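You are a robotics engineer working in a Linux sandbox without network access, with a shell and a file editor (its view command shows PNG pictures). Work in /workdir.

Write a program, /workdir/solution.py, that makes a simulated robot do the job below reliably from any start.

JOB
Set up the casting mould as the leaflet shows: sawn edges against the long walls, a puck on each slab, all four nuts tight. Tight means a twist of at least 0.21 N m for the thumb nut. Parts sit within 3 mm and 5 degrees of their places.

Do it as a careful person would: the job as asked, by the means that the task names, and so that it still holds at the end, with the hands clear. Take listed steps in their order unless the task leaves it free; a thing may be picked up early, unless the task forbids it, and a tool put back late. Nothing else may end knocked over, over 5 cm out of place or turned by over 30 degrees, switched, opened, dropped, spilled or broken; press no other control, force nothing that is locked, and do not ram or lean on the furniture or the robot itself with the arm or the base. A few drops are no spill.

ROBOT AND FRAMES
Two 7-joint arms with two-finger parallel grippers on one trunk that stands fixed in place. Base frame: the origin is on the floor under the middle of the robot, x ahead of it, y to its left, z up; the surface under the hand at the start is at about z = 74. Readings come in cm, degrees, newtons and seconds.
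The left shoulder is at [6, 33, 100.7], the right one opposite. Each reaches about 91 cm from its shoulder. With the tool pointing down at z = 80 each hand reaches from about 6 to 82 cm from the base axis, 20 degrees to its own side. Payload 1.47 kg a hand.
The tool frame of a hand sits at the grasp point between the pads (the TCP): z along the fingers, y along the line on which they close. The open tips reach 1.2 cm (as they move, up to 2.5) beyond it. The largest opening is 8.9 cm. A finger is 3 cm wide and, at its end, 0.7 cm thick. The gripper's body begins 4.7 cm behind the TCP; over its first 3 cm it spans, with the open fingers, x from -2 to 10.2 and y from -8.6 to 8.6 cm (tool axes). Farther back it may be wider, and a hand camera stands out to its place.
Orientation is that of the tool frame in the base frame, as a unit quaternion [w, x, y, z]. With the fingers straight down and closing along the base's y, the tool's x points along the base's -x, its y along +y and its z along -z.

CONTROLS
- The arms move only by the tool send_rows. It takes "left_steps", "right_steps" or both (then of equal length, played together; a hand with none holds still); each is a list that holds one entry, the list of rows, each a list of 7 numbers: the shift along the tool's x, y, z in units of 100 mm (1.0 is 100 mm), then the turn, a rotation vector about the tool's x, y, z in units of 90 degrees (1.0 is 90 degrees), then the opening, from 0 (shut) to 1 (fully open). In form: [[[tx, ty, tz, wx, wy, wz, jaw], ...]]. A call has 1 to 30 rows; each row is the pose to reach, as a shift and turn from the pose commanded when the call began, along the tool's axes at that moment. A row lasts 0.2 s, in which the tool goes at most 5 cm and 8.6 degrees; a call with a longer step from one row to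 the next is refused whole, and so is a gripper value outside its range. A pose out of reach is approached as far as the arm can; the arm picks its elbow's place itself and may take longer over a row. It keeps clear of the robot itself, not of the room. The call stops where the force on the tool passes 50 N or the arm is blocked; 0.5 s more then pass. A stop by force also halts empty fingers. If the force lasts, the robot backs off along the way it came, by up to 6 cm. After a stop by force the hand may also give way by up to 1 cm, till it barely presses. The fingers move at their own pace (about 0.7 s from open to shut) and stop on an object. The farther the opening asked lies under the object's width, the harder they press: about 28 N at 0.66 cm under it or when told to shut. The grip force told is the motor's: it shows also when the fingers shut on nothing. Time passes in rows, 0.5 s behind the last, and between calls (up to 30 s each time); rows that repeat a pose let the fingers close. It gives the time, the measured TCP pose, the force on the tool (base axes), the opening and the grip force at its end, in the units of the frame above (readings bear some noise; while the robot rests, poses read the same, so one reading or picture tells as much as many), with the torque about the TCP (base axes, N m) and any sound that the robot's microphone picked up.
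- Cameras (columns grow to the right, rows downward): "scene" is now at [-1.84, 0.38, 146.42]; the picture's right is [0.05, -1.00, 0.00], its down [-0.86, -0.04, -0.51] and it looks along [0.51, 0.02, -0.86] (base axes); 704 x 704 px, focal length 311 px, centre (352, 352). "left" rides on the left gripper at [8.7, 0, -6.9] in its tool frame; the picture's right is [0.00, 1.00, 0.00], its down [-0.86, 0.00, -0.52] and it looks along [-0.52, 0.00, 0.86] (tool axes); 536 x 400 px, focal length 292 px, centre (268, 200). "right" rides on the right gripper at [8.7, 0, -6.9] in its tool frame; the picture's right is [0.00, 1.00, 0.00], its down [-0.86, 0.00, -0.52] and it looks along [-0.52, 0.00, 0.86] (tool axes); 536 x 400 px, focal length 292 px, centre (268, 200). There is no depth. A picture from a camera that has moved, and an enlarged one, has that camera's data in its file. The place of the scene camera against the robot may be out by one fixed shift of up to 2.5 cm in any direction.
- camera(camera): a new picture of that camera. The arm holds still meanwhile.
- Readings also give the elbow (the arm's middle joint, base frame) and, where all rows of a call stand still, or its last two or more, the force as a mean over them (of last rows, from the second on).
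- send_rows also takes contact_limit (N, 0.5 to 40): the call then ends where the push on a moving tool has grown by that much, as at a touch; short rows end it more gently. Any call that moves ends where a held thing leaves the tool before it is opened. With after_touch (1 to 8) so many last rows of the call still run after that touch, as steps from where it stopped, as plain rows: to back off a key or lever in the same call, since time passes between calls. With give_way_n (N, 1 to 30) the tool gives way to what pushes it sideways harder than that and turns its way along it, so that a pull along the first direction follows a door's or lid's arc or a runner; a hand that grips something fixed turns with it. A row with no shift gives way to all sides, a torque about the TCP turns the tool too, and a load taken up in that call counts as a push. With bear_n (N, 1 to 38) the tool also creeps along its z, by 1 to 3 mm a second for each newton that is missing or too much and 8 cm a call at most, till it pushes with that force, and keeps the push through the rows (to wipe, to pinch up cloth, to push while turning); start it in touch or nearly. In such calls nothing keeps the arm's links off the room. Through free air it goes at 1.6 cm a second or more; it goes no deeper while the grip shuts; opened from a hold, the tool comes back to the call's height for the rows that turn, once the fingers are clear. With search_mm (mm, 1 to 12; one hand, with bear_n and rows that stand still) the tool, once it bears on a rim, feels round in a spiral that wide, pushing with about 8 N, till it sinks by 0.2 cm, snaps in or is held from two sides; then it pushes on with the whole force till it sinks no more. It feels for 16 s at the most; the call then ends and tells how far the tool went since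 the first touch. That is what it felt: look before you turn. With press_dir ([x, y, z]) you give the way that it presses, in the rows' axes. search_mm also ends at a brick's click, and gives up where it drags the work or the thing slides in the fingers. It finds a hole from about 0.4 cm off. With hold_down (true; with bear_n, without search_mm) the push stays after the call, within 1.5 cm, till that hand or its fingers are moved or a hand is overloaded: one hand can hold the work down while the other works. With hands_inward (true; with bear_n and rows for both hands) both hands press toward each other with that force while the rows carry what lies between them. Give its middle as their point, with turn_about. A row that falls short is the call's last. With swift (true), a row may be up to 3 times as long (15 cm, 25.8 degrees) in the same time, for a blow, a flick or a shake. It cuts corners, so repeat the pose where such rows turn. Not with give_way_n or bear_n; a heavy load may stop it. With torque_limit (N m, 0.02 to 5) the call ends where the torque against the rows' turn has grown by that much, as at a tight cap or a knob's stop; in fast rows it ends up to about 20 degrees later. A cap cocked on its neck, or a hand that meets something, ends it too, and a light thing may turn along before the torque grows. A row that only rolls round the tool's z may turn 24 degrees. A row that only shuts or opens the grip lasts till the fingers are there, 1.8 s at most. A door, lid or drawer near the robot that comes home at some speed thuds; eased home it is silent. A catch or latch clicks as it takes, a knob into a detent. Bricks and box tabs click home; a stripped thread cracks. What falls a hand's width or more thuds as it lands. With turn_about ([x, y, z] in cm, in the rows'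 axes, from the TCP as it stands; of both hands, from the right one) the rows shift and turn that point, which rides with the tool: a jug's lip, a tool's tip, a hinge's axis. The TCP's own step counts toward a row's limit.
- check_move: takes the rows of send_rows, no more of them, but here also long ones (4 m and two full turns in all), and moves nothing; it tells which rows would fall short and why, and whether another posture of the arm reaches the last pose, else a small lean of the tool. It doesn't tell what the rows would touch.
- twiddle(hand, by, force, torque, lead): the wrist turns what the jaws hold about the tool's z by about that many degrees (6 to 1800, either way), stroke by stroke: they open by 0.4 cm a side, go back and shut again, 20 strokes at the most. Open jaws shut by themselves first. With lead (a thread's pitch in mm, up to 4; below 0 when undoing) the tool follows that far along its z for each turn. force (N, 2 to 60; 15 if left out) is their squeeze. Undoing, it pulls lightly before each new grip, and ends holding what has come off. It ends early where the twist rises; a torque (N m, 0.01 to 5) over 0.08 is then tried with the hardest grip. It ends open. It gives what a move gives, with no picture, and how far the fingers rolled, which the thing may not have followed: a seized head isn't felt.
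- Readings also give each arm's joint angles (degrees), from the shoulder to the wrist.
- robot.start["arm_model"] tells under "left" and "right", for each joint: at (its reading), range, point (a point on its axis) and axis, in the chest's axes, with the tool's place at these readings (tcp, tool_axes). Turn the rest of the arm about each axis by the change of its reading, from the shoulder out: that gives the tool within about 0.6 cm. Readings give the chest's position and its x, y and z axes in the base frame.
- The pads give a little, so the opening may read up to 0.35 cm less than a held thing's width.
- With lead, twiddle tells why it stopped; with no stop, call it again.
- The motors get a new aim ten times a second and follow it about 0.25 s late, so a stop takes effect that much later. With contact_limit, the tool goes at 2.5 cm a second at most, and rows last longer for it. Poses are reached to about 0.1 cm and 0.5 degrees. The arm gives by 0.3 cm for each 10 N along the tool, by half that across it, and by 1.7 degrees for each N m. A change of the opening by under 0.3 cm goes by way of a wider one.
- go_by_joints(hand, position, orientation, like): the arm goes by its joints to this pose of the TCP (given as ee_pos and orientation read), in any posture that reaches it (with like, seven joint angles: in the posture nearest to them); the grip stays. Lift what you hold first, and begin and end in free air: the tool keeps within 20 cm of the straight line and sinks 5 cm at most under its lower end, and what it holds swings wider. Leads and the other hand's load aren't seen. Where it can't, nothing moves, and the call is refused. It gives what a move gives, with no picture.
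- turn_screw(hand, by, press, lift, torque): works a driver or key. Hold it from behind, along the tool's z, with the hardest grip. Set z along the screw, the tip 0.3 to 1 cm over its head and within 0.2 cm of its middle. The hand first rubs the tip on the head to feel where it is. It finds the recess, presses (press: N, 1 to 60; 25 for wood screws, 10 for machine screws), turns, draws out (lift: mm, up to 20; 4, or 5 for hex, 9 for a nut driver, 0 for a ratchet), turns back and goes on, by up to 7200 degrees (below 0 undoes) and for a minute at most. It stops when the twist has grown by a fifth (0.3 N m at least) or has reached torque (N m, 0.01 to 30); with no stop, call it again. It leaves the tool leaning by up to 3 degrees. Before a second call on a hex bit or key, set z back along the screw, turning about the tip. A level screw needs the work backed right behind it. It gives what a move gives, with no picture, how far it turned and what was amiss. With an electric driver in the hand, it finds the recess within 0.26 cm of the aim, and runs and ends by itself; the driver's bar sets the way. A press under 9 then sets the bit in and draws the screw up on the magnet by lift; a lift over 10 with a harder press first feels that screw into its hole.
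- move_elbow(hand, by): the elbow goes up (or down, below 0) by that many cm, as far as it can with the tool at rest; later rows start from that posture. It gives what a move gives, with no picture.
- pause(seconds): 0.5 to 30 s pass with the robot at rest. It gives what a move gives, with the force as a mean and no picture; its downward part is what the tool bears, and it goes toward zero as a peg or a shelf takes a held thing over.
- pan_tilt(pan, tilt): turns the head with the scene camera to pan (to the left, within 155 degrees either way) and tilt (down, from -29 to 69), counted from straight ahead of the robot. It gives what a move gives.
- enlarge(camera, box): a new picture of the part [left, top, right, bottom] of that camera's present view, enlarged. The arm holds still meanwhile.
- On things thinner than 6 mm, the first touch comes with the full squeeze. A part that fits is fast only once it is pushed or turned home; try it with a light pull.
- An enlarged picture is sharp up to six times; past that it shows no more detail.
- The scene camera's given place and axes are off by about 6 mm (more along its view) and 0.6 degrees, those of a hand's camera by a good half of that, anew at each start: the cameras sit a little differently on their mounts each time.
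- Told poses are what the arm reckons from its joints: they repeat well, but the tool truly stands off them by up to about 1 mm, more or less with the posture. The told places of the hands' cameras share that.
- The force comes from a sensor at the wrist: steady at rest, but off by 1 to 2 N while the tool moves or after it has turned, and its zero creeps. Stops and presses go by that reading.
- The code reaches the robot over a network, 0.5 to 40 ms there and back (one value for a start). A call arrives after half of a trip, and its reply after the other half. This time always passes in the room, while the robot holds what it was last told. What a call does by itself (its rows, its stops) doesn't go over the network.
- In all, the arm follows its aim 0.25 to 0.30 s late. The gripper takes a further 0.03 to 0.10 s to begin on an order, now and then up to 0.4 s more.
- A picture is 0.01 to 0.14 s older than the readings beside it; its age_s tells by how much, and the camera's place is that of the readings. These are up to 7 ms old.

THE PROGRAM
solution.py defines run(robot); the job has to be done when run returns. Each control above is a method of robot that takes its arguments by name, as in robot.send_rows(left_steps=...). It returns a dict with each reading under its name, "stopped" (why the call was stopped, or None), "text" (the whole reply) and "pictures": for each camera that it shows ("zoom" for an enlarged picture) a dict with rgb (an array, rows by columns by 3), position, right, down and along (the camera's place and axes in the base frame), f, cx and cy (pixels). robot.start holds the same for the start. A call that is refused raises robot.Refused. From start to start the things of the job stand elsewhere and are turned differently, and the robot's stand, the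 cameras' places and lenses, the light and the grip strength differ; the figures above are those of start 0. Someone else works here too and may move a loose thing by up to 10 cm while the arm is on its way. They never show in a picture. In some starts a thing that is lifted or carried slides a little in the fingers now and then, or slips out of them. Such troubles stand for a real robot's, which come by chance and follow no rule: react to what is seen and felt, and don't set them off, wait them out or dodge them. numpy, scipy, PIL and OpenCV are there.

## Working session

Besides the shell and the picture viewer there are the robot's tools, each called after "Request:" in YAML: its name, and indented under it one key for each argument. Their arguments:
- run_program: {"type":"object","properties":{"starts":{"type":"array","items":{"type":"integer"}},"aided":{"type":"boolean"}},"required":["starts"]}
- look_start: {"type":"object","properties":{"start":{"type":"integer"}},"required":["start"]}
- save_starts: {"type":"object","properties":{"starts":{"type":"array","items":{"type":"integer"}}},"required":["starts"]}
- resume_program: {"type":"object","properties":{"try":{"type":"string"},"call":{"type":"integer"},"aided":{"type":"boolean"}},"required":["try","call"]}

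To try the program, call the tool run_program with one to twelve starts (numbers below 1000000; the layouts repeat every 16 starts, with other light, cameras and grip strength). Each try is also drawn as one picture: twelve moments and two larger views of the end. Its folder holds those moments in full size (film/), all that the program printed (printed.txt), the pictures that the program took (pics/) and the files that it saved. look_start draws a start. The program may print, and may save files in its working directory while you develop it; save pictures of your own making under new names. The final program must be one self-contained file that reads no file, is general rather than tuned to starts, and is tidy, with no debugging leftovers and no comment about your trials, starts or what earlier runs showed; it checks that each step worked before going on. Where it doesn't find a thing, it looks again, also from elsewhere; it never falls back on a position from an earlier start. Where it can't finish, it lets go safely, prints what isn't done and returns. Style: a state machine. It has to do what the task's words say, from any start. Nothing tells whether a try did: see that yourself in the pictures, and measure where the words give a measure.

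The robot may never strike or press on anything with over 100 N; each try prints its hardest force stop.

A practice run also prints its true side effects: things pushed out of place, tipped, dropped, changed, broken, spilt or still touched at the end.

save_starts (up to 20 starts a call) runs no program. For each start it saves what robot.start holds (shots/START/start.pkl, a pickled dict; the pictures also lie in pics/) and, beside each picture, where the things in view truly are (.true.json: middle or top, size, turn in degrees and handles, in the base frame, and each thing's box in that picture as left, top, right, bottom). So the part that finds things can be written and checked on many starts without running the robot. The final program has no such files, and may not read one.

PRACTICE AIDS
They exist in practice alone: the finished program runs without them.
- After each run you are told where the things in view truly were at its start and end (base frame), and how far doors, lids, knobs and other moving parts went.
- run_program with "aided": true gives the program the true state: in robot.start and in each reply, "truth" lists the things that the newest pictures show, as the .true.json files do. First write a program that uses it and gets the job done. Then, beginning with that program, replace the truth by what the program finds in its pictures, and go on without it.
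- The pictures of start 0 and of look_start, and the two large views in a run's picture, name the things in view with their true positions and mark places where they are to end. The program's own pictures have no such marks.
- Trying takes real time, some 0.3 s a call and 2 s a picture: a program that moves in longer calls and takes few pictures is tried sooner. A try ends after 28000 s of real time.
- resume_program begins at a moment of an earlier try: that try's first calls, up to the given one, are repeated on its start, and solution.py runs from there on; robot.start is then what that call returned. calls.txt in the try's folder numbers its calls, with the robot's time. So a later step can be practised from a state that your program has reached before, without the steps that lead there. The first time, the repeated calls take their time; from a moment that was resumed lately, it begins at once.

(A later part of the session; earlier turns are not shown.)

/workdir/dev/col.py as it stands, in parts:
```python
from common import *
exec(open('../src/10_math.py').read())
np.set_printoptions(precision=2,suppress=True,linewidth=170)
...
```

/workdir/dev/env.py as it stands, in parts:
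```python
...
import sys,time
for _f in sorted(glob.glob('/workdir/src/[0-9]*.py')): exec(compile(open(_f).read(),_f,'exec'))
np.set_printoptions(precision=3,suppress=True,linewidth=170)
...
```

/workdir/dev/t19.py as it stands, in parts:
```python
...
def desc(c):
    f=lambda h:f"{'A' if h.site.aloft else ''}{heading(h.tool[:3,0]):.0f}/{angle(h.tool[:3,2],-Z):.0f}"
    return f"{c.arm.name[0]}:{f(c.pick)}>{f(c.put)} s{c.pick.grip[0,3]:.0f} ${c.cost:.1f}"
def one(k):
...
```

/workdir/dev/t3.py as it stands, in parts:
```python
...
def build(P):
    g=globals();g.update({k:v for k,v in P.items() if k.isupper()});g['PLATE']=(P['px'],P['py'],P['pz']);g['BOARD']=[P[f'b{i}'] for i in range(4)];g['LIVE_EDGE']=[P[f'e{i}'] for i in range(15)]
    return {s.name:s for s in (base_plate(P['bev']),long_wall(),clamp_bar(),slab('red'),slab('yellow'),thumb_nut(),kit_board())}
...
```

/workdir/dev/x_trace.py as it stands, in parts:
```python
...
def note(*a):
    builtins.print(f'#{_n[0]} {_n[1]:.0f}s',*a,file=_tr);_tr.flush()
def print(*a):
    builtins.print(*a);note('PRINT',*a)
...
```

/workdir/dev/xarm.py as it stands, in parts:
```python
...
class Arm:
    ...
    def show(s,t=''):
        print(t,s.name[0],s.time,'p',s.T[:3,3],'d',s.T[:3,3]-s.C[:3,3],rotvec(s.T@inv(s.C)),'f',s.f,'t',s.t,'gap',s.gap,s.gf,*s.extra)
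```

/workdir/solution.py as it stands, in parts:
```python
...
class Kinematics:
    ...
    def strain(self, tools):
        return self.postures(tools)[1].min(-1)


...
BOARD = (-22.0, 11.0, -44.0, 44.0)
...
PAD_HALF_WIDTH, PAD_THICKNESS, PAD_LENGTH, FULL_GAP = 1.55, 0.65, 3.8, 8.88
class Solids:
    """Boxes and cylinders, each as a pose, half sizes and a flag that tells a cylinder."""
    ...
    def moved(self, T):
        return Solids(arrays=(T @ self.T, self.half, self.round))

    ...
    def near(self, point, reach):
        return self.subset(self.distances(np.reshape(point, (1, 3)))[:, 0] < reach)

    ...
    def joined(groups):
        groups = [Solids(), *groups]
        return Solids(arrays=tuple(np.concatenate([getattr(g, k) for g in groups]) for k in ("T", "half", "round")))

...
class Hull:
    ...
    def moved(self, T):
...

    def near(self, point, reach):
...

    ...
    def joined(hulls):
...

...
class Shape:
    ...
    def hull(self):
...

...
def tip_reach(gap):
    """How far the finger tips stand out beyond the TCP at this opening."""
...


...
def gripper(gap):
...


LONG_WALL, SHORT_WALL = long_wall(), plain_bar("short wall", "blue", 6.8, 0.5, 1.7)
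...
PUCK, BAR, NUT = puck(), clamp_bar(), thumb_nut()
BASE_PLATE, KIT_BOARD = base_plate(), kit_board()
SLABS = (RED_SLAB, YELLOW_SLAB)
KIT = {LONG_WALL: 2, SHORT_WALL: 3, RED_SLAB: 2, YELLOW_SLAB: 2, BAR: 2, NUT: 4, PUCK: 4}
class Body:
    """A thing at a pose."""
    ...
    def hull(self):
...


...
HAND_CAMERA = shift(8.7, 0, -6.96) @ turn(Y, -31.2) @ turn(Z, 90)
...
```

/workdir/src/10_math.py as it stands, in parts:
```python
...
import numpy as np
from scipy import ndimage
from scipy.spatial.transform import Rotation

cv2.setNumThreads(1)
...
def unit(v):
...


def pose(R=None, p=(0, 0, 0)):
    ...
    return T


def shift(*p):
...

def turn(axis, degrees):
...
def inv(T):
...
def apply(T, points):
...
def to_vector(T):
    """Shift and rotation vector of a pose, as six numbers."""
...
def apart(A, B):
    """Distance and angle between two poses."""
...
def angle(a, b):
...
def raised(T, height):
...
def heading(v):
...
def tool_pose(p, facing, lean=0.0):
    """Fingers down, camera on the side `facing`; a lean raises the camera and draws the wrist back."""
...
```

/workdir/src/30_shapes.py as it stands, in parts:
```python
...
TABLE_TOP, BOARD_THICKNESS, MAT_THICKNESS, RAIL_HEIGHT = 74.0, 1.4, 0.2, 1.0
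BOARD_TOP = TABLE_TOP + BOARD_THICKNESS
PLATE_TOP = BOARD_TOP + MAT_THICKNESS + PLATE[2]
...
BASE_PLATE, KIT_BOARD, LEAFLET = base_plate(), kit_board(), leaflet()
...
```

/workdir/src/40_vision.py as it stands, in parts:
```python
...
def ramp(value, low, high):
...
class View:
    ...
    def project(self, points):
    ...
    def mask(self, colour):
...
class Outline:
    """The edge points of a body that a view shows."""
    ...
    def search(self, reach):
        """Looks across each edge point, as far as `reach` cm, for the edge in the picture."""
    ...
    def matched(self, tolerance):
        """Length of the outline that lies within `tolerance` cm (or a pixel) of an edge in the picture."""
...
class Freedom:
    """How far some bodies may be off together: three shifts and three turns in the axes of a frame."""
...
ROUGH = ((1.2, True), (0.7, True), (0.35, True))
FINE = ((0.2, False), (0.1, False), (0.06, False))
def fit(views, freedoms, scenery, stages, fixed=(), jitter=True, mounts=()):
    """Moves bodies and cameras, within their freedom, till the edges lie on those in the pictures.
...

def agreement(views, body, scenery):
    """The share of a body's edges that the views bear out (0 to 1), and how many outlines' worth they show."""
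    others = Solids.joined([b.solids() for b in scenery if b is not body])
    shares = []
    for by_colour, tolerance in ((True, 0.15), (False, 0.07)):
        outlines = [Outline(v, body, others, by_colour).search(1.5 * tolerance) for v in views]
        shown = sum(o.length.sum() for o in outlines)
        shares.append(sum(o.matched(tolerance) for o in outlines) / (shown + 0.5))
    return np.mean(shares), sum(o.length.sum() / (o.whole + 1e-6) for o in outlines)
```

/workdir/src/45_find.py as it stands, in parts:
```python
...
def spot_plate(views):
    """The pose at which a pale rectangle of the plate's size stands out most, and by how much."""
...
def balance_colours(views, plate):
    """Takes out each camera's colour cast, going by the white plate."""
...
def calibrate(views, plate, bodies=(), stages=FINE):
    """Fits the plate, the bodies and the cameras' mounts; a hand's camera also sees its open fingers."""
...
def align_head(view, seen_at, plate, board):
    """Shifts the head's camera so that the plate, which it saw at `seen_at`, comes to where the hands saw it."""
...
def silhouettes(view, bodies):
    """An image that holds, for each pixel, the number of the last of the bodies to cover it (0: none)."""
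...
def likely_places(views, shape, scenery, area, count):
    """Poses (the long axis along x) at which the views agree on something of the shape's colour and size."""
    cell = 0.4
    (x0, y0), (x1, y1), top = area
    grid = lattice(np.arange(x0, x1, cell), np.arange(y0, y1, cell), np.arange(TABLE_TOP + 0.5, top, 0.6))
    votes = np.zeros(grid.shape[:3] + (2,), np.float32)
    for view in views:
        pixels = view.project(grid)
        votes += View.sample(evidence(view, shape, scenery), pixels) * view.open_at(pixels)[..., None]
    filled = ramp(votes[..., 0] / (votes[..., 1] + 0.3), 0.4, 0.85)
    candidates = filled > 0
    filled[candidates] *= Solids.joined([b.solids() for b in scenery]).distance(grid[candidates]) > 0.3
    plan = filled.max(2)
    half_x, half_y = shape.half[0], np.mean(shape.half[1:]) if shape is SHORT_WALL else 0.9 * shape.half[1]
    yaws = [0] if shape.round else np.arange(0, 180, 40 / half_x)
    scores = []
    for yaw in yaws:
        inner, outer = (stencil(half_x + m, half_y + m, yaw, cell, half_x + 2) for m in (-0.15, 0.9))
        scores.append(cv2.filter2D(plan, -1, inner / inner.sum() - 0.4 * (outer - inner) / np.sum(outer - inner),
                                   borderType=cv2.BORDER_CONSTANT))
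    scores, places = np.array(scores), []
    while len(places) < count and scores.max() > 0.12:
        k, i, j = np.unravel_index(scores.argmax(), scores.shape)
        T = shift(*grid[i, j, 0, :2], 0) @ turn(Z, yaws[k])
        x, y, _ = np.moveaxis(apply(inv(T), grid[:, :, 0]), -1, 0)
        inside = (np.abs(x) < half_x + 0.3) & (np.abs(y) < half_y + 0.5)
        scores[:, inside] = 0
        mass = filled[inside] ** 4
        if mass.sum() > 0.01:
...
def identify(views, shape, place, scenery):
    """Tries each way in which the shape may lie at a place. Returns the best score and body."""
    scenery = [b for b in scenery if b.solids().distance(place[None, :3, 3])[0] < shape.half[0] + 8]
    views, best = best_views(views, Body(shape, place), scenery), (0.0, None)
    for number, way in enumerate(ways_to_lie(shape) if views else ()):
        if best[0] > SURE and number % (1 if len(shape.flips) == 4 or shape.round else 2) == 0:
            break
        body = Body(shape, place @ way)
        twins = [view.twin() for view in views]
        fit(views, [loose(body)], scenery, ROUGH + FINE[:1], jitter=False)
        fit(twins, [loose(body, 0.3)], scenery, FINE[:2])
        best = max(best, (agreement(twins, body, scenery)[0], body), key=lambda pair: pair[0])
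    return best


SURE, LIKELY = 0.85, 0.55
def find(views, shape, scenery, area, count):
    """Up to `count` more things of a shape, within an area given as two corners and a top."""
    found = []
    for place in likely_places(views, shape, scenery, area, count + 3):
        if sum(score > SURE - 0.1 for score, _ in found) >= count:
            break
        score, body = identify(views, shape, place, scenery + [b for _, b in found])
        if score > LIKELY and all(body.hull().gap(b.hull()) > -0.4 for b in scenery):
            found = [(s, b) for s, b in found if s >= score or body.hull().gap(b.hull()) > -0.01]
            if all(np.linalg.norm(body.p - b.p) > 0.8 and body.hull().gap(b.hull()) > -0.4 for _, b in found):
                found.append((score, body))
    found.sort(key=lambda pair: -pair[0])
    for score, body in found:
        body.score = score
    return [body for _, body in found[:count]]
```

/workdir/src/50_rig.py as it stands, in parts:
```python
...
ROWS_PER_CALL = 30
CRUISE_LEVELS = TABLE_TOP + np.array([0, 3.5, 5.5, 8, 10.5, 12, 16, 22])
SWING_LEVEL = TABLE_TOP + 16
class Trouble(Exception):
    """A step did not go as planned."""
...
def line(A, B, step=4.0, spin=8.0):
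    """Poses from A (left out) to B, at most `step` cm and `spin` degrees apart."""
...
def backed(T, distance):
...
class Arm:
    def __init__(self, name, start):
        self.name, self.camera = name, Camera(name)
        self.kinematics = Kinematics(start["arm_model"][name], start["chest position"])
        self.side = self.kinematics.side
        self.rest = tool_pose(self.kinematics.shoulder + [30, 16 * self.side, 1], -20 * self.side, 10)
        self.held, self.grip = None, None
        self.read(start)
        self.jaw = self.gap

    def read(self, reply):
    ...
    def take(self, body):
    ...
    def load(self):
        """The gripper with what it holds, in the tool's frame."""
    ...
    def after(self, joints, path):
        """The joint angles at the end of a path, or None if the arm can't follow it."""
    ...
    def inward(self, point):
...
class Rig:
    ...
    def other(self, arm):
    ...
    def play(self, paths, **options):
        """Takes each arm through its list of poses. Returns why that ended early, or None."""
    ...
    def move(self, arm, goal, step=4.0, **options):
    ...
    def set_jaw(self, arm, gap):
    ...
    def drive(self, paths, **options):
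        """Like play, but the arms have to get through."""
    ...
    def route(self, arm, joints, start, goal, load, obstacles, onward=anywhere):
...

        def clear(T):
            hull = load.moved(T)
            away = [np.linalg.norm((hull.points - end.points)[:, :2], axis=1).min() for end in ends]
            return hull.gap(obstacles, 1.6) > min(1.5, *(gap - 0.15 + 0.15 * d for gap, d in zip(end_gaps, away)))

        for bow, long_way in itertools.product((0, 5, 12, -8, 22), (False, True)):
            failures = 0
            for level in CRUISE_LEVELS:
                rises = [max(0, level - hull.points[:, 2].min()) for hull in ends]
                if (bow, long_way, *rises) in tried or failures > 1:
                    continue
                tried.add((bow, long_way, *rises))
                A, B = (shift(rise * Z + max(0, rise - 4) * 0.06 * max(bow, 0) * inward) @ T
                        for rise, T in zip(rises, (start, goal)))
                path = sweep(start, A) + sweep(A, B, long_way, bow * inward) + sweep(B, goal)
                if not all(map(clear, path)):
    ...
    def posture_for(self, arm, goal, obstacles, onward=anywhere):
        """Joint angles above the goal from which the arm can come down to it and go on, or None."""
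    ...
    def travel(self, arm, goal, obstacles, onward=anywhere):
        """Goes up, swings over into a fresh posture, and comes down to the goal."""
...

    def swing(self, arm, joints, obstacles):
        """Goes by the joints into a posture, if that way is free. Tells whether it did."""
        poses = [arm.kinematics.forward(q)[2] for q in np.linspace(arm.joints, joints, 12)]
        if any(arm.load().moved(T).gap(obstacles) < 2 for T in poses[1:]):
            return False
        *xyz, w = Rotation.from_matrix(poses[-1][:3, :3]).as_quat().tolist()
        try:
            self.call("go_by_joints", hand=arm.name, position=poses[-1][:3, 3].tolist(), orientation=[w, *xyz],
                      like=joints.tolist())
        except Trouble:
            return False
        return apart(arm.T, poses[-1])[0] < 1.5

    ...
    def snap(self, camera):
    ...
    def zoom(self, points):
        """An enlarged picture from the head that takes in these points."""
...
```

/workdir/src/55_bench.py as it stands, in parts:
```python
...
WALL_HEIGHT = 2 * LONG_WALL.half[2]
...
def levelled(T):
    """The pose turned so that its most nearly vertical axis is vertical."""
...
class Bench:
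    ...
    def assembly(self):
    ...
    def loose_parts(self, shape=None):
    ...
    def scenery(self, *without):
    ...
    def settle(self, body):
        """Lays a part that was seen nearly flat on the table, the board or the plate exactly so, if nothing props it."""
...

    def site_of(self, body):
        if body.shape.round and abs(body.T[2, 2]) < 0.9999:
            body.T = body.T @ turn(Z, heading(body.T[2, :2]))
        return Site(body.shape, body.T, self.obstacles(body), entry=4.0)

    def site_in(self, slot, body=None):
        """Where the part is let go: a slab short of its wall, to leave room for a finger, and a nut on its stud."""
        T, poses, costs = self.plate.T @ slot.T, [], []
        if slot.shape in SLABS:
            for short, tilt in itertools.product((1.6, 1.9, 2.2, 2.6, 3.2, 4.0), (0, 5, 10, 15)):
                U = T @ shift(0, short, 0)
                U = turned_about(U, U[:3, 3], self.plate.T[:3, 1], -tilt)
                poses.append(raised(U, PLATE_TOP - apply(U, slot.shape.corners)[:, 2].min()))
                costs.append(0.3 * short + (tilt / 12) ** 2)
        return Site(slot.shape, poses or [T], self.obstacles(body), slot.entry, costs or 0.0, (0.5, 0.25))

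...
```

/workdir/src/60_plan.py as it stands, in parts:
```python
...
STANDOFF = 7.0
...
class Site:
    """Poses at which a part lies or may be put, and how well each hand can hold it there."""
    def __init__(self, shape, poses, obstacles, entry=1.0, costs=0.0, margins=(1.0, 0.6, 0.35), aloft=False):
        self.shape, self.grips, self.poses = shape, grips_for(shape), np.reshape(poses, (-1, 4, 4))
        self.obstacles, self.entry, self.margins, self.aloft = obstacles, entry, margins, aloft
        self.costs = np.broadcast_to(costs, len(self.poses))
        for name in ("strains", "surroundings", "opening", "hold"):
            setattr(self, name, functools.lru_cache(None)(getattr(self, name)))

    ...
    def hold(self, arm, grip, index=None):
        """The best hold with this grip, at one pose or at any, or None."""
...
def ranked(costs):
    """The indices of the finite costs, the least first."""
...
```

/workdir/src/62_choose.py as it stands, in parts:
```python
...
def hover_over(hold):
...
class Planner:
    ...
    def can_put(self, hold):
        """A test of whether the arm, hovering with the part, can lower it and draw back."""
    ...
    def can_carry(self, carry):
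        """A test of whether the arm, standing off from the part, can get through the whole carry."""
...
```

```bash
cd /workdir && python3 - <<'E'
p='src/40_vision.py';s=open(p).read()
a=s.index('\ndef agreement(')
s=s[:a]+'''def agreement(views, bodies, scenery):
    """The share of the bodies' edges that the views bear out (0 to 1), and how many outlines' worth they show."""
    others = {body: Solids.joined([b.solids() for b in scenery if b is not body]) for body in bodies}
    shares = []
    for by_colour, tolerance in ((True, 0.15), (False, 0.07)):
        outlines = [Outline(v, b, others[b], by_colour).search(1.5 * tolerance) for v in views for b in bodies]
        shown = sum(o.length.sum() for o in outlines)
        shares.append(sum(o.matched(tolerance) for o in outlines) / (shown + 0.5))
    return np.mean(shares), sum(o.length.sum() / (o.whole + 1e-6) for o in outlines)


def track(views, bodies, spread, frame, scenery, enough=0.8):
    """Fits bodies that move as one, from near by and if need be from further off. Returns their agreement."""
    start, tries = [b.T for b in bodies], []
    for stages in (FINE, ROUGH[1:] + FINE, ((0.8, False), (0.4, False)) + FINE, ((2.0, True),) + ROUGH + FINE):
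        for body, T in zip(bodies, start):
            body.T = T
        fit(views, [Freedom(bodies, spread, frame)], scenery, stages, jitter=False)
        tries.append((agreement(views, bodies, scenery)[0] - 0.02 * bool(tries), [b.T for b in bodies]))
        if tries[-1][0] > enough:
            break
    score, poses = max(tries, key=lambda pair: pair[0])
    for body, T in zip(bodies, poses):
        body.T = T
    return score
'''
open(p,'w').write(s)

p='src/45_find.py';s=open(p).read()
s=s.replace('agreement(twins, body, scenery)','agreement(twins, [body], scenery)')
s=s.replace('''    filled = ramp(votes[..., 0] / (votes[..., 1] + 0.3), 0.4, 0.85)
    candidates = filled > 0
    filled[candidates] *= Solids.joined([b.solids() for b in scenery]).distance(grid[candidates]) > 0.3
    plan = filled.max(2)
''','''    filled = ramp(votes[..., 0] / (votes[..., 1] + 0.5), 0.4, 0.85)
    candidates, solids = filled > 0, Solids.joined([b.solids() for b in scenery])
    clearance = np.concatenate([solids.distance(some) for some in np.array_split(grid[candidates], 20)])
    filled[candidates] *= (clearance > 0.3) & (clearance < 2 * shape.half[1:].max() + 0.8)
    plan = filled if shape.round else filled.max(2)
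''')
s=s.replace('''        scores.append(cv2.filter2D(plan, -1, inner / inner.sum() - 0.4 * (outer - inner) / np.sum(outer - inner),
                                   borderType=cv2.BORDER_CONSTANT))
''','''        kernel = inner / inner.sum() - (0.8 if shape.round else 0.4) * (outer - inner) / np.sum(outer - inner)
        scores.append(np.atleast_3d(cv2.filter2D(plan, -1, kernel, borderType=cv2.BORDER_CONSTANT)).max(2))
''')
s=s.replace('all(body.hull().gap(b.hull()) > -0.4 for b in scenery)','all(body.hull().gap(b.hull()) > -0.48 for b in scenery if b.shape is not KIT_BOARD)')
s+='''

def find_leaflet(view, plate, board):
    """The leaflet, from the corners of the largest white patch behind the board, or None."""
    white = np.uint8((view.mask("white") > 0.5) & (silhouettes(view, [board, plate]) == 0))
    for operation, size in ((cv2.MORPH_CLOSE, 3), (cv2.MORPH_OPEN, 5)):
        white = cv2.morphologyEx(white, operation, np.ones((size, size)))
    count, labels, stats, _ = cv2.connectedComponentsWithStats(white)
    if count < 2:
        return None
    pixels = np.argwhere(labels == 1 + stats[1:, cv2.CC_STAT_AREA].argmax())[:, ::-1]
    corners = pixels[(pixels @ [[-1, 1, 1, -1], [-1, -1, 1, 1]]).argmax(0)]

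    def placed(q):
        return shift(q[0], q[1], TABLE_TOP) @ turn(Z, q[2])

    result = least_squares(lambda q: np.ravel(view.project(apply(placed(q), LEAFLET.face)) - corners) * 100 / view.f,
                           [board.p[0] + BOARD[1], board.p[1], 0], loss="soft_l1", f_scale=0.5)
    return Body(LEAFLET, placed(result.x)) if np.median(np.abs(result.fun)) < 2.5 else None
'''
open(p,'w').write(s)
p='src/10_math.py';s=open(p).read()
s=s.replace('from scipy import ndimage\n','from scipy import ndimage\nfrom scipy.optimize import least_squares\n')
open(p,'w').write(s)
p='src/50_rig.py';s=open(p).read()
s=s.replace('[0, 3.5, 5.5, 8, 10.5, 12, 16, 22]','[0, 5.8, 8, 10.3, 12, 16, 22]')
s=s.replace('for level in CRUISE_LEVELS:','for level in CRUISE_LEVELS[apart(start, goal)[0] > 8:]:'.replace('[apart(start, goal)[0] > 8:]','[int(apart(start, goal)[0] > 8):]'))
open(p,'w').write(s)
E
cat > src/65_eyes.py <<'E'

# ---------------------------------------------------------------------------
# Looking
# ---------------------------------------------------------------------------

# Each: the spot looked at (from the board's origin, on the left), distance, facing and lean.
PLATE_VIEWS = (((0, 3), 27, -55, 55), ((-3, 0), 26, -10, 42))
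KIT_VIEWS = (((-8, 43), 32, -5, 31), ((-6, 30), 28, -50, 42), ((-19, 30), 27, -25, 20), ((-18, 10), 27, -10, 31))
ZOOM_STRIPS = ((-25, 25), (15, 62), (-58, -15))


class Eyes:
    def __init__(self, rig, bench):
        self.rig, self.bench = rig, bench
        self.calibrated, self.surveys = False, 0

    def look_at(self, arm, target, distance, facing, lean):
        """A picture of the target from as near this side and slant as the arm comes with ease, or None."""
        obstacles, poses, costs = self.bench.obstacles(), [], []
        for swerve, dip in itertools.product(range(-70, 71, 10), range(-30, 31, 5)):
            T = tool_pose((0, 0, 0), facing + swerve, lean + dip)
            poses.append(shift(target - apply(T @ HAND_CAMERA, distance * Z)) @ T)
            costs.append(abs(swerve) / 30 + abs(dip) / 10)
        free = (poses[k] for (k,) in ranked(arm.kinematics.strain(poses) + costs)
                if arm.load().moved(poses[k]).gap(obstacles, 4) > 3.5)
        for T in itertools.islice(free, 3):
            if self.rig.posture_for(arm, T, obstacles) is not None:
                self.rig.travel(arm, T, obstacles)
                return self.rig.snap(arm.camera)
        return None

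    def zoom_on(self, body, *ranges):
        return self.rig.zoom(apply(body.T, list(itertools.product(*ranges))))

    def find_mould(self):
        """Finds plate, board and leaflet roughly, with the head's camera."""
        rig, bench = self.rig, self.bench
        for pan, tilt in ((0, 50), (0, 40), (15, 55), (-15, 55)):
            rig.call("pan_tilt", pan=pan, tilt=tilt)
            score, T = spot_plate([rig.snap(rig.head)])
            if score > 0.15:
                plate, board = Body(BASE_PLATE, T), Body(KIT_BOARD, raised(T, BOARD_TOP - PLATE_TOP))
                balance_colours([rig.overview], plate)
                leaflet = find_leaflet(self.zoom_on(board, (10, 32), (-28, 28), (-2, 26)), plate, board)
                if leaflet:
                    bench.plate, bench.board, bench.leaflet = plate, board, leaflet
                    return
        raise Trouble("the base plate and the leaflet were not found")

    def tour(self):
        """Pictures of the whole kit: from the head, and from the hands over the plate and over the parts."""
        rig, board = self.rig, self.bench.board
        swerve = (0, 20, -20)[self.surveys % 3]
        self.surveys += 1
        zooms = [self.zoom_on(board, (-27, 14), strip, (-1, 4)) for strip in ZOOM_STRIPS]
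        of_plate, of_kit = [], []
        for arm in rig.arms:
            for views, wanted in ((of_kit, KIT_VIEWS), (of_plate, PLATE_VIEWS)):
                for (x, y), distance, facing, lean in wanted:
                    target = apply(board.T, (x, y * arm.side, 1.7))
                    views += filter(None, [self.look_at(arm, target, distance, (facing + swerve) * arm.side, lean)])
            rig.park(arm, self.bench.obstacles())
        return zooms, of_plate, of_kit

    def first_calibration(self, zooms, of_plate, of_kit):
        bench, views = self.bench, zooms + of_plate + of_kit
        plate, seen_at = bench.plate, bench.plate.p
        plate.T = spot_plate(of_plate)[1]
        for stages in (ROUGH + FINE[:1], FINE):
            calibrate(of_plate, plate, stages=stages)
        bench.board.T = raised(plate.T, BOARD_TOP - plate.p[2])
        align_head(zooms[0], seen_at, plate, bench.board)
        balance_colours(views, plate)
        marks = []
        for shape in (LONG_WALL, *SLABS, BAR):
            marks += find(views, shape, bench.scenery() + marks, self.kit_area(), KIT[shape])
        for stages in (((0.5, False), (0.3, False)), FINE):
            calibrate(views, plate, marks, stages)
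        bench.board.T = raised(plate.T, BOARD_TOP - plate.p[2])
        bench.leaflet = find_leaflet(self.zoom_on(bench.board, (10, 32), (-28, 28), (-2, 26)), plate, bench.board) or bench.leaflet
        self.calibrated = True

    def kit_area(self):
        middle = self.bench.board.p[:2]
        return middle + [-28, -56], middle + [18, 66], PLATE_TOP + (2.5 if self.surveys < 2 else 8)

    def survey(self):
        """Finds all parts anew."""
        bench = self.bench
        zooms, of_plate, of_kit = self.tour()
        if self.calibrated:
            self.check_mould(zooms[:1] + of_plate)
        else:
            self.first_calibration(zooms, of_plate, of_kit)
        bench.parts = bench.assembly()[1:]
        for shape, count in KIT.items():
            missing = count - sum(b.shape is shape for b in bench.parts)
            if missing:
                bench.parts += find(zooms + of_plate + of_kit, shape, bench.scenery(), self.kit_area(), missing)
        for body in bench.loose_parts():
            bench.settle(body)

    def follow_mould(self, views, point=None):
        """Measures again where the plate stands with all that is on it. Returns the agreement."""
        bench = self.bench
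        spread = [0.5, 0.5, 0.001, 0.001, 0.001, 2] if point is None else [0.3, 0.3, 0.001, 0.001, 0.001, 0.3]
        return track(views, bench.assembly(), spread, shift(bench.plate.p if point is None else point), bench.scenery(), 0.6)

    def check_mould(self, views):
        self.follow_mould(views)

    def confirm(self, view, body):
        """Measures a part that should lie about where it is known to. Returns the agreement."""
        flat = apart(levelled(body.T), body.T)[1] < 0.5
        upright = flat and abs(body.T[2, 2]) > 0.5
        spread = [0.6, 0.6, 0.02, 0.1, 0.1, 0.01 if body.shape.round and upright else 5] if flat else [0.4, 0.4, 0.1, 3, 3, 5]
        return track([view], [body], spread, shift(body.p), self.bench.scenery())

    def inspect(self, arm, body):
        """Looks closely, from three sides, for a part near where it was. Tells whether it was found."""
        bench, towards = self.bench, heading(-arm.inward(body.p))
        distance = 19 + body.shape.half[0] / 2
        views = [self.look_at(arm, body.p, distance, towards + swerve, lean) for swerve, lean in ((-50, 55), (0, 15), (50, 55))]
        reach = body.shape.half[0] + 12
        found = find(list(filter(None, views)), body.shape, bench.scenery(body),
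                     (body.p[:2] - reach, body.p[:2] + reach, max(body.p[2], PLATE_TOP) + 4), 1)
        if found:
            body.T, body.score = found[0].T, found[0].score
            bench.settle(body)
        return bool(found)

    def measure_grip(self, view, arm):
        """Measures how the part sits between the pads. Returns the agreement."""
        body = arm.held
        askew = 3 if body.shape in SLABS else 0.01 if body.shape.round else 0.5
        score = track([view], [body], [0.5, 0.05, 0.3, 0.7, 4, askew], arm.T @ shift(0, 0, 1.5), self.bench.scenery())
        arm.take(body)
        return score
E
python3 - <<'E'
p='/workdir/src/50_rig.py';s=open(p).read()
s=s.replace('''    def swing(self, arm, joints''','''    def park(self, arm, obstacles):
        if apart(arm.T, arm.rest)[0] > 1:
            self.travel(arm, arm.rest, obstacles)

    def swing(self, arm, joints''')
open(p,'w').write(s)
E
cat > src/70_hands.py <<'E'

# ---------------------------------------------------------------------------
# Handling
# ---------------------------------------------------------------------------

class Hands:
    def __init__(self, rig, bench, eyes, planner):
        self.rig, self.bench, self.eyes, self.planner = rig, bench, eyes, planner

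    def feel(self, arm, goal, limit=4.0, step=0.3):
        """Goes slowly to the goal, or till the hand touches something. Returns the way that is left."""
        self.rig.play({arm: line(arm.T, goal, step, 3)}, contact_limit=limit)
        return apart(arm.T, goal)[0]

    def stand_off(self, carry):
        """Brings the open hand to where it can look at the part and then go straight in."""
        arm, rig = carry.arm, self.rig
        if not rig.other(arm).held:
            rig.park(rig.other(arm), self.bench.obstacles())
        arm.jaw = FULL_GAP
        rig.travel(arm, backed(carry.pick.tool, STANDOFF), self.bench.obstacles(), self.planner.can_carry(carry))

    def grasp(self, hold, body):
        arm, rig = hold.arm, self.rig
        body.T = body.T @ hold.flip
        tool = body.T @ hold.grip
        arm.jaw = hold.opening
        rig.drive({arm: line(arm.T, backed(tool, 3.5), 0.8)})
        if abs(arm.gap - hold.opening) > 0.3:
            rig.set_jaw(arm, hold.opening)
        left = self.feel(arm, tool)
        if left > 0.45:
            raise Trouble(f"the fingers met something beside the {body.shape.name}")
        if left > 0.1:
            rig.move(arm, backed(arm.T, 0.25))
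        rig.set_jaw(arm, 0)
        if not -0.55 < arm.gap - hold.width < 0.4:
            raise Trouble(f"the {body.shape.name} is not squarely between the pads")
        planned = inv(hold.grip)
        arm.held, arm.grip = body, shift((apply(inv(arm.T), body.p) - planned[:3, 3]) * [1, 0, 1]) @ planned
        arm.width = arm.gap

    def check_hold(self, arm):
        if arm.gap < arm.width - 0.5:
            raise Trouble(f"the {arm.held.shape.name} slipped out of the fingers")

    def bring(self, arm, goal, onward):
        self.rig.travel(arm, goal, self.bench.obstacles(arm.held), onward)
        self.check_hold(arm)

    def lift(self, arm, height=1.5):
        if self.feel(arm, raised(arm.T, height), 15, 0.5) > 0.4:
            raise Trouble(f"the {arm.held.shape.name} does not come up")
        self.check_hold(arm)

    def release(self, arm, opening):
        """Lets go, draws back and opens wide."""
        arm.held = None
        self.rig.set_jaw(arm, max(opening, arm.gap + 0.5))
        self.withdraw(arm)

    def withdraw(self, arm):
        self.rig.play({arm: [backed(arm.T, d) for d in (0.4, 1, 1.8, 2.8, 4, 5.5, 6.6, STANDOFF)]})
        if gripper(FULL_GAP).moved(arm.T).gap(self.bench.obstacles()) < 0.8:
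            self.rig.move(arm, raised(arm.T, 3), 1.5)
        self.rig.set_jaw(arm, FULL_GAP)

    def lower(self, arm, T, entry):
        """Lowers the held part, hovering over the pose T, onto it. Returns the height at which it came to rest."""
        def tool(height):
            return raised(T, height) @ inv(arm.grip)

        if entry and self.feel(arm, tool(entry - 0.5), 2.5, 0.1) > 0.2:
            return arm.held.p[2] - T[2, 3]
        for _ in range(4):
            if arm.held.p[2] - T[2, 3] > 0.6:
                self.feel(arm, tool(0.4), 7, 0.35)
                self.check_hold(arm)
            if arm.held.p[2] - T[2, 3] < 0.6:
                self.feel(arm, tool(-0.25), 3, 0.1)
                break
        return arm.held.p[2] - T[2, 3]

    def place(self, hold, slot):
        """Lines the held part up with its place by sight and lowers it there."""
        arm, rig, bench = hold.arm, self.rig, self.bench
        offset = inv(hold.site.origin) @ hold.part
        hover = hover_over(hold)
        aside = unit(hover[:3, 1] * [1, 1, 0])
        aside *= 0 if slot.shape is PUCK else 2.5 * np.sign(aside @ (bench.plate.p - hold.part[:3, 3] + arm.inward(bench.plate.p)))
        if slot.shape in SLABS:
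            aside = 0 * aside
        lookout = raised(shift(aside) @ hover, 0.5)
        for height in (0, 1, 2, 3):
            if arm.load().moved(raised(lookout, height)).gap(bench.obstacles(arm.held)) > 0.9:
                break
        lookout = raised(lookout, height)
        for attempt, nudge in enumerate(((0, 0), (0, 0), (0, 0.09), (0, -0.09), (0.1, 0), (-0.1, 0))):
            if attempt < 2:
                self.bring(arm, lookout, anywhere)
                view = rig.snap(arm.camera)
                self.eyes.follow_mould([view], hold.part[:3, 3])
                self.eyes.measure_grip(view, arm)
            T = bench.pose_of(slot) @ shift(*nudge, 0) @ offset
            goal = raised(T, slot.entry + 0.4) @ inv(arm.grip)
            if attempt < 2:
                over = pose(goal[:3, :3], np.r_[goal[:2, 3], max(goal[2, 3], arm.T[2, 3])])
                rig.drive({arm: line(arm.T, over, 1.0, 3) + line(over, goal, 0.6)})
            rig.move(arm, goal)
            height = self.lower(arm, T, slot.entry)
            if height < 0.3:
                return
            self.lift(arm, slot.entry + 0.5 - height)
        raise Trouble(f"the {slot.name} does not go in")

    def set_down(self, hold):
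        arm = hold.arm
        self.bring(arm, hover_over(hold), self.planner.can_put(hold))
        self.eyes.measure_grip(self.rig.snap(arm.camera), arm)
        self.rig.drive({arm: line(arm.T, raised(hold.part, min(hold.site.entry, 3)) @ inv(arm.grip), 1.0, 3)})
        if self.lower(arm, hold.part, 0) > 0.6:
            raise Trouble(f"something is under the {arm.held.shape.name}")
E
cat > src/80_job.py <<'E'

# ---------------------------------------------------------------------------
# The job, as a state machine: each state does one step, checks it and returns the next state
# ---------------------------------------------------------------------------

MOST_TROUBLES = 3


class Job:
    def __init__(self, robot):
        self.rig, self.bench = Rig(robot), Bench()
        self.eyes, self.planner = Eyes(self.rig, self.bench), Planner(self.rig, self.bench)
        self.hands = Hands(self.rig, self.bench, self.eyes, self.planner)
        self.slot = self.body = self.plan = self.target = None
        self.troubles = 0

    def run(self):
        state = self.begin
        while state:
            state = self.step(state)

    def step(self, state):
        try:
            return state()
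        except Trouble as trouble:
            print(f"Trouble: {trouble}")
            self.troubles += 1
            return self.recover if self.troubles < MOST_TROUBLES else None

    def begin(self):
        for arm in self.rig.arms:
            self.rig.park(arm, self.bench.obstacles())
        if not self.bench.plate:
            self.eyes.find_mould()
        return self.survey

    def survey(self):
        self.eyes.survey()
        return self.choose

    def choose(self):
        self.slot = next((slot for slot in self.bench.slots if not slot.done), None)
        if not self.slot:
            return None
        self.body, self.plan, self.target = self.planner.plan(self.slot)
        return self.approach

    def approach(self):
        carry, body = self.plan[0], self.body
        self.hands.stand_off(carry)
        before = body.T
        score = self.eyes.confirm(self.rig.snap(carry.arm.camera), body)
        distance, degrees = apart(before, body.T)
        if score > LIKELY and distance < 0.7 and degrees < 8:
            return self.pick
        body.T = before
        if not self.eyes.inspect(carry.arm, body):
            raise Trouble(f"the {body.shape.name} is not where it was")
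        return self.choose

    def pick(self):
        carry = self.plan[0]
        self.eyes.follow_mould([self.eyes.zoom_on(self.bench.plate, (-11, 11), (-17, 17), (-2, 7))])
        self.hands.grasp(carry.pick, self.body)
        self.hands.lift(carry.arm)
        return self.deliver

    def deliver(self):
        site = self.plan[0].put.site
        return self.hand_over if site.aloft else self.fit_in if site.origin is not None else self.set_down

    def hand_over(self):
        give, carry = self.plan.pop(0).put, self.plan[0]
        self.hands.bring(give.arm, give.tool, self.planner.can_put(give))
        self.eyes.measure_grip(self.rig.snap(give.arm.camera), give.arm)
        self.hands.stand_off(carry)
        seen = Body(self.body.shape, self.body.T)
        track([self.rig.snap(carry.arm.camera)], [seen], [0.15] * 3 + [1] * 3, seen.T, [])
        self.hands.grasp(carry.pick, seen)
        carry.arm.held = self.body
        self.hands.release(give.arm, give.opening)
        self.rig.park(give.arm, self.bench.obstacles())
        return self.deliver

    def set_down(self):
        put = self.plan.pop(0).put
        self.hands.set_down(put)
        self.hands.release(put.arm, put.opening)
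        self.body.T = put.part
        self.eyes.confirm(self.rig.snap(put.arm.camera), self.body)
        return self.carry_two_handed if put.site is self.target else self.choose

    def fit_in(self):
        put, slot, body = self.plan.pop(0).put, self.slot, self.body
        self.hands.place(put, slot)
        self.hands.release(put.arm, put.opening)
        body.T = levelled(raised(body.T, self.bench.pose_of(slot)[2, 3] - body.p[2]))
        self.eyes.confirm(self.rig.snap(put.arm.camera), body)
        slot.body = body
        if slot.shape in SLABS:
            return self.push_home
        slot.done = True
        return self.choose

    def push_home(self):
        self.hands.push_home(self.slot)
        self.slot.done = True
        return self.choose

    def carry_two_handed(self):
        return None

    def recover(self):
        return None


def run(robot):
    Job(robot).run()
E
python3 - <<'E'
p='/workdir/src/55_bench.py';s=open(p).read()
s=s.replace('''    def site_of(self, body):''','''    def pose_of(self, slot):
        return self.plate.T @ slot.T

    def site_of(self, body):''')
s=s.replace('''        T, poses, costs = self.plate.T @ slot.T, [], []''','''        T, poses, costs = self.pose_of(slot), [], []''')
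s=s.replace('''        return Site(slot.shape, poses or [T], self.obstacles(body), slot.entry, costs or 0.0, (0.5, 0.25))''','''        site = Site(slot.shape, poses or [T], self.obstacles(body), slot.entry, costs or 0.0, (0.5, 0.25))
        site.origin = T
        return site''')
open(p,'w').write(s)
p='/workdir/src/60_plan.py';s=open(p).read()
s=s.replace('''        self.costs = np.broadcast_to(costs, len(self.poses))''','''        self.costs, self.origin = np.broadcast_to(costs, len(self.poses)), None''')
open(p,'w').write(s)
p='/workdir/src/62_choose.py';s=open(p).read()
s+='''
    def push(self, slot):
        """An arm, and the poses from and to which its shut fingers push a slab against its wall."""
        slab, home, obstacles = slot.body, self.bench.pose_of(slot), self.bench.obstacles(slot.body)
        around, way = obstacles.near(slab.p, 30), -home[:3, 1]
        gap, hand, tip = (home[:3, 3] - slab.p) @ way, gripper(0), tip_reach(0)
        starts, costs = [], []
        for facing, lean, tilt, floor, along in itertools.product((0, 180), (0, 15, 28, 40), (0, 7, 14, 21), (0.4, 0.9),
                                                                  (0.4, -0.6, 1.4)):
            T = pose(home[:3, :3]) @ tool_pose((0, 0, 0), facing, lean)
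            T = turn(self.bench.plate.T[:3, 1], -tilt) @ T
            T = shift(apply(slab.T, (along, 0, 0)) - apply(T, (-np.sin(np.radians(lean)), 0, tip))) @ T
            starts.append(raised(shift(-3 * way) @ T, PLATE_TOP + floor - hand.moved(T).points[:, 2].min()))
            costs.append((lean / 40) ** 2 + (tilt / 15) ** 2 + floor + abs(along - 0.4))
        arms = self.rig.arms
        strains = np.array([np.maximum(*(arm.kinematics.strain(shift(d * way + 2 * Z) @ np.array(starts)) for d in (0, gap)))
                            for arm in arms])
        for k, index in ranked(strains + costs):
            options = (shift(-d * way) @ starts[index] for d in np.arange(-0.6, 2.0, 0.1))
            clearance, start = max(((min(hand.moved(T).gap(slab.hull()), 0.5,
                                         hand.moved(raised(T, 0.15)).gap(around)), T) for T in options), key=lambda o: o[0])
            end, high = shift((gap + clearance + 0.6) * way) @ start, raised(start, WALL_HEIGHT + 1)
            path = line(high, start, 1.5) + line(start, shift(-0.6 * way) @ end, 1.0)
            if clearance > 0.17 and all(hand.moved(T).gap(around) > 0.17 for T in path):
                def onward(joints):
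                    return arms[k].after(joints, path + [end]) is not None
                if self.rig.posture_for(arms[k], high, obstacles, onward) is not None:
                    return arms[k], high, start, end, onward
        raise Trouble(f"no room to push the {slot.name} home")
'''
open(p,'w').write(s)
p='/workdir/src/70_hands.py';s=open(p).read()
s+='''
    def push_home(self, slot):
        rig, bench, slab = self.rig, self.bench, slot.body
        arm, high, start, end, onward = self.planner.push(slot)
        rig.park(rig.other(arm), bench.obstacles())
        rig.set_jaw(arm, 0)
        rig.travel(arm, high, bench.obstacles(), onward)
        if self.feel(arm, start) > 0.3:
            raise Trouble(f"the fingers don't get behind the {slot.name}")
        way = unit(end[:3, 3] - start[:3, 3])
        self.feel(arm, shift(-1.0 * way) @ end, 4, 0.3)
        self.feel(arm, end, 3, 0.07)
        slab.T = bench.pose_of(slot)
        eased = shift(-0.5 * way) @ arm.T
        rig.drive({arm: line(arm.T, eased, 0.25) + line(eased, raised(eased, WALL_HEIGHT + 3), 1.3)})
        rig.set_jaw(arm, FULL_GAP)
        view = rig.snap(arm.camera)
        self.eyes.follow_mould([view], slab.p)
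        self.eyes.confirm(view, slab)
'''
open(p,'w').write(s)
E
cat > dev/x_job.py <<'E'
def _v(T): return to_vector(T).round(2)
_track=track
def track(views,bodies,spread,frame,scenery,*a,**k):
    T0=bodies[0].T;s=_track(views,bodies,spread,frame,scenery,*a,**k)
    note('  track',bodies[0].shape.name,len(bodies),'v',[v.n for v in views],f'{s:.2f}','d',_v(inv(frame)@bodies[0].T@inv(T0)@frame))
    pickle.dump(dict(views=[v.n for v in views],bodies=[(b.shape.name,b.T) for b in bodies],T0=T0,scenery=[(b.shape.name,b.T) for b in scenery if b not in bodies],spread=spread,frame=frame,call=_n[0],cams={v.camera.name:(v.camera.mount.copy(),v.camera.balance.copy()) for v in views}),_fits);_fits.flush()
    return s
_fits=open('fits.pkl','wb');_states=open('states.pkl','wb');_t0=time.time()
def _desc(c):
    f=lambda h:f"{'A' if h.site.aloft else ''}{heading(h.tool[:3,0]):.0f}/{angle(h.tool[:3,2],-Z):.0f}"
    return f"{c.arm.name[0]}:{f(c.pick)}>{f(c.put)} s{c.pick.grip[0,3]:.0f} ${c.cost:.1f}"
_step=Job.step
def _stepped(self,state):
    b=self.bench
    note('STATE',state.__name__,self.slot.name if self.slot else '',f'wall {time.time()-_t0:.0f} cpu {time.process_time():.0f}',*(map(_desc,self.plan) if state.__name__=='approach' else ()))
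    if b.plate:
        ix=lambda x:b.parts.index(x) if x in b.parts else None
        pickle.dump(dict(call=_n[0],state=state.__name__,fixed=[x.T for x in (b.plate,b.board,b.leaflet)],parts=[(x.shape.name,x.T,x.score) for x in b.parts],slots=[(ix(s.body),s.done) for s in b.slots],slot=b.slots.index(self.slot) if self.slot else None,body=ix(self.body),
          cams=[(c.mount.copy(),c.balance.copy()) for c in (self.rig.head,self.rig.left.camera,self.rig.right.camera)],arms=[(a.jaw,ix(a.held),a.grip) for a in self.rig.arms],start={k:self.rig.robot.start[k] for k in('arm_model','chest position')}),_states);_states.flush()
    r=_step(self,state)
    if state.__name__=='survey':
        note('plate',_v(b.plate.T),'leaf',_v(b.leaflet.T))
        for x in b.loose_parts(): note('   ',x.shape.name,f'{x.score:.2f}',x.p.round(1),f'yaw {heading(x.T[:3,0]):.0f} tilt {angle(x.T[:3,2],Z):.0f}')
    return r
Job.step=_stepped
if 'RESUME' in globals():
    def run(robot):
        d=pickle.loads(RESUME);_n[0]=d['call']
        for k,v in d['start'].items(): robot.start[k]=v
        j=Job(robot);b=j.bench;S={s.name:s for s in KIT}
        b.plate,b.board,b.leaflet=[Body(s,T) for s,T in zip((BASE_PLATE,KIT_BOARD,LEAFLET),d['fixed'])]
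        b.parts=[Body(S[n],T) for n,T,_ in d['parts']];g=lambda i:None if i is None else b.parts[i]
        for s,(i,dn) in zip(b.slots,d['slots']): s.body,s.done=g(i),dn
        j.slot=None if d['slot'] is None else b.slots[d['slot']];j.body=g(d['body'])
        for c,(m,bl) in zip((j.rig.head,j.rig.left.camera,j.rig.right.camera),d['cams']): c.mount[:]=m;c.balance=bl
        for a,(jw,i,gr) in zip(j.rig.arms,d['arms']): a.jaw,a.held,a.grip,a.width=jw,g(i),gr,a.gap
        j.eyes.calibrated=True;j.eyes.surveys=1;j.rig.snap(j.rig.head)
        if 'experiment' in globals(): return experiment(j)
        state=getattr(j,d['state'])
        while state: state=j.step(state)
E
cat > dev/build.py <<'E'
import sys,glob,pickle
# python3 dev/build.py final | [RUN:CALL] [extra files...]
a=sys.argv[1:];pre=[];D='/workdir/'
if a and ':' in a[0]:
    run,call=a.pop(0).split(':');f=open(glob.glob(f'{D}runs/{run}/states.pkl')[0],'rb')
    while True:
        d=pickle.load(f)
        if d['call']==int(call): break
    print('resume',d['state']);pre=['RESUME='+repr(pickle.dumps(d))]
files=[] if a==['final'] else [D+'dev/x_trace.py',D+'dev/x_job.py']+a
rd=lambda F:[open(f).read().strip('\n') for f in F]
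s='\n\n\n'.join(rd(sorted(glob.glob(D+'src/[0-9]*.py')))+pre+rd(files))+'\n'
compile(s,'solution.py','exec')
open(D+'solution.py','w').write(s);print(len(s.split('\n')),'lines')
E
cat > dev/x_stop.py <<'E'
_choose=Job.choose
def choose(self):
    if all(s.done for s in self.bench.slots[:15]): return None
    return _choose(self)
Job.choose=choose
E
python3 dev/build.py dev/x_stop.py
```

```text
2301 lines
```

Request:
run_program:
  starts: [0,13,1]

```text
start 0: the program ran to its end; ended at 239 s after 113 calls; force stops 0; side effects: mould cross1 is still touched; picture: runs/010_start0/film.png
truly, at the start (base frame, cm): long mould wall middle [41.1, 44.8, 76.7], turned 142.0 degrees; long mould wall middle [45.5, 31.8, 77.1], turned -180.0 degrees; short mould wall middle [53.5, -38.8, 77.1], turned -90.0 degrees; short mould wall middle [58.9, -49.7, 76.6], turned 159.0 degrees; short mould wall middle [41.9, -49.3, 74.5], turned 99.0 degrees; red live-edge slab middle [38.0, -24.2, 76.3], turned 0.0 degrees; hold-down puck middle [29.1, -1.9, 76.2], turned -152.0 degrees; yellow live-edge slab middle [36.9, -34.3, 76.3], turned 6.0 degrees; hold-down puck middle [27.1, -6.6, 74.8], turned 43.0 degrees; yellow live-edge slab middle [53.0, -24.2, 76.3], turned 0.0 degrees; hold-down puck middle [27.7, -12.9, 74.8], turned -134.0 degrees; red live-edge slab middle [50.6, -32.7, 76.3], turned 12.0 degrees; hold-down puck middle [33.4, -14.6, 76.2], turned 94.0 degrees; clamp bar middle [42.9, 14.9, 76.0], turned -89.0 degrees; clamp bar middle [46.6, 20.0, 77.0], turned 92.0 degrees; thumb nut middle [39.3, 24.9, 76.5], turned 174.0 degrees
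truly, at the end (base frame, cm): long mould wall middle [43.7, -3.0, 78.8], turned -90.0 degrees; long mould wall middle [58.4, -3.0, 78.8], turned 90.0 degrees; short mould wall middle [53.5, -38.8, 77.1], turned -90.0 degrees; short mould wall middle [35.6, 8.7, 87.7], turned -6.0 degrees; short mould wall middle [41.9, -49.3, 74.5], turned 99.0 degrees; red live-edge slab middle [38.0, -24.2, 76.3], turned 0.0 degrees; hold-down puck middle [29.1, -1.9, 76.2], turned -152.0 degrees; yellow live-edge slab middle [36.9, -34.3, 76.3], turned 6.0 degrees; hold-down puck middle [27.1, -6.6, 74.8], turned 43.0 degrees; yellow live-edge slab middle [53.0, -24.2, 76.3], turned 0.0 degrees; hold-down puck middle [27.7, -12.9, 74.8], turned -134.0 degrees; red live-edge slab middle [50.6, -32.7, 76.3], turned 12.0 degrees; hold-down puck middle [33.4, -14.6, 76.2], turned 94.0 degrees; clamp bar middle [42.9, 14.9, 76.0], turned -89.0 degrees; clamp bar middle [46.6, 20.0, 77.0], turned 92.0 degrees; thumb nut middle [39.3, 24.9, 76.5], turned 174.0 degrees
Trouble: a move fell short

start 13: the program ran to its end; ended at 252 s after 151 calls; force stops 0; side effects: mould cross2 is still touched; picture: runs/010_start13/film.png
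truly, at the start (base frame, cm): long mould wall middle [60.5, 52.5, 77.1], turned -180.0 degrees; long mould wall middle [60.5, 46.8, 77.1], turned -180.0 degrees; short mould wall middle [68.5, -23.8, 77.1], turned -90.0 degrees; short mould wall middle [60.9, -35.7, 76.4], turned -47.0 degrees; short mould wall middle [52.5, -26.0, 77.1], turned -90.0 degrees; red live-edge slab middle [53.0, -9.2, 76.3], turned 0.0 degrees; hold-down puck middle [44.4, 13.6, 76.2], turned 104.0 degrees; yellow live-edge slab middle [53.0, -16.7, 76.3], turned 0.0 degrees; hold-down puck middle [44.2, 7.4, 76.2], turned -129.0 degrees; yellow live-edge slab middle [71.7, -8.5, 76.3], turned 18.0 degrees; hold-down puck middle [53.9, 3.5, 76.2], turned -90.0 degrees; red live-edge slab middle [68.0, -16.7, 76.3], turned 0.0 degrees; hold-down puck middle [41.3, -6.6, 75.2], turned 100.0 degrees; clamp bar middle [66.0, 40.5, 77.0], turned -90.0 degrees; clamp bar middle [66.0, 34.5, 77.0], turned -90.0 degrees; thumb nut middle [42.6, 36.7, 75.3], turned 8.0 degrees
truly, at the end (base frame, cm): long mould wall middle [73.4, 12.0, 78.8], turned 89.0 degrees; long mould wall middle [58.6, 12.0, 78.8], turned -89.0 degrees; short mould wall middle [68.5, -23.8, 77.1], turned -90.0 degrees; short mould wall middle [60.9, -35.7, 76.4], turned -47.0 degrees; short mould wall middle [65.1, 24.5, 83.1], turned -90.0 degrees; red live-edge slab middle [53.0, -9.2, 76.3], turned 0.0 degrees; hold-down puck middle [44.4, 13.6, 76.2], turned 104.0 degrees; yellow live-edge slab middle [53.0, -16.7, 76.3], turned 0.0 degrees; hold-down puck middle [44.2, 7.4, 76.2], turned -129.0 degrees; yellow live-edge slab middle [71.7, -8.5, 76.3], turned 18.0 degrees; hold-down puck middle [53.9,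 3.5, 76.2], turned -90.0 degrees; red live-edge slab middle [68.0, -16.7, 76.3], turned 0.0 degrees; hold-down puck middle [41.3, -6.6, 75.2], turned 100.0 degrees; clamp bar middle [66.0, 40.5, 77.0], turned -90.0 degrees; clamp bar middle [66.0, 34.5, 77.0], turned -90.0 degrees; thumb nut middle [42.6, 36.7, 75.3], turned 8.0 degrees
Trouble: the left short wall does not go in

start 1: the program ran to its end; ended at 124 s after 70 calls; force stops 0; side effects: none; picture: runs/010_start1/film.png
truly, at the start (base frame, cm): long mould wall middle [70.5, 47.5, 77.1], turned -180.0 degrees; long mould wall middle [70.5, 41.8, 77.1], turned -180.0 degrees; short mould wall middle [78.5, -28.8, 77.1], turned -90.0 degrees; short mould wall middle [69.6, -40.3, 75.7], turned -98.0 degrees; short mould wall middle [58.1, -33.6, 77.1], turned 80.0 degrees; red live-edge slab middle [63.0, -14.2, 76.3], turned 0.0 degrees; hold-down puck middle [63.2, 11.5, 76.2], turned -86.0 degrees; yellow live-edge slab middle [56.3, -24.6, 76.3], turned 162.0 degrees; hold-down puck middle [55.3, 4.1, 76.2], turned -73.0 degrees; yellow live-edge slab middle [78.0, -14.2, 76.3], turned 0.0 degrees; hold-down puck middle [62.0, -1.1, 76.2], turned -7.0 degrees; red live-edge slab middle [78.0, -21.7, 76.3], turned 0.0 degrees; hold-down puck middle [62.2, -7.3, 76.2], turned -118.0 degrees; clamp bar middle [76.0, 35.5, 77.0], turned -90.0 degrees; clamp bar middle [71.0, 25.7, 76.5], turned -85.0 degrees; thumb nut middle [62.8, 36.6, 76.5], turned -68.0 degrees
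truly, at the end (base frame, cm): long mould wall middle [71.1, 7.0, 78.8], turned 90.0 degrees; long mould wall middle [70.5, 41.8, 77.1], turned -180.0 degrees; short mould wall middle [78.5, -28.8, 77.1], turned -90.0 degrees; short mould wall middle [69.6, -40.3, 75.7], turned -98.0 degrees; short mould wall middle [58.1, -33.6, 77.1], turned 80.0 degrees; red live-edge slab middle [63.0, -14.2, 76.3], turned 0.0 degrees; hold-down puck middle [63.2, 11.5, 76.2], turned -86.0 degrees; yellow live-edge slab middle [56.3, -24.6, 76.3], turned 162.0 degrees; hold-down puck middle [55.3, 4.1, 76.2], turned -73.0 degrees; yellow live-edge slab middle [78.0, -14.2, 76.3], turned 0.0 degrees; hold-down puck middle [62.0, -1.1, 76.2], turned -7.0 degrees; red live-edge slab middle [78.0, -21.7, 76.3], turned 0.0 degrees; hold-down puck middle [62.2, -7.3, 76.2], turned -118.0 degrees; clamp bar middle [76.0, 35.5, 77.0], turned -90.0 degrees; clamp bar middle [71.0, 25.7, 76.5], turned -85.0 degrees; thumb nut middle [62.8, 36.6, 76.5], turned -68.0 degrees
```

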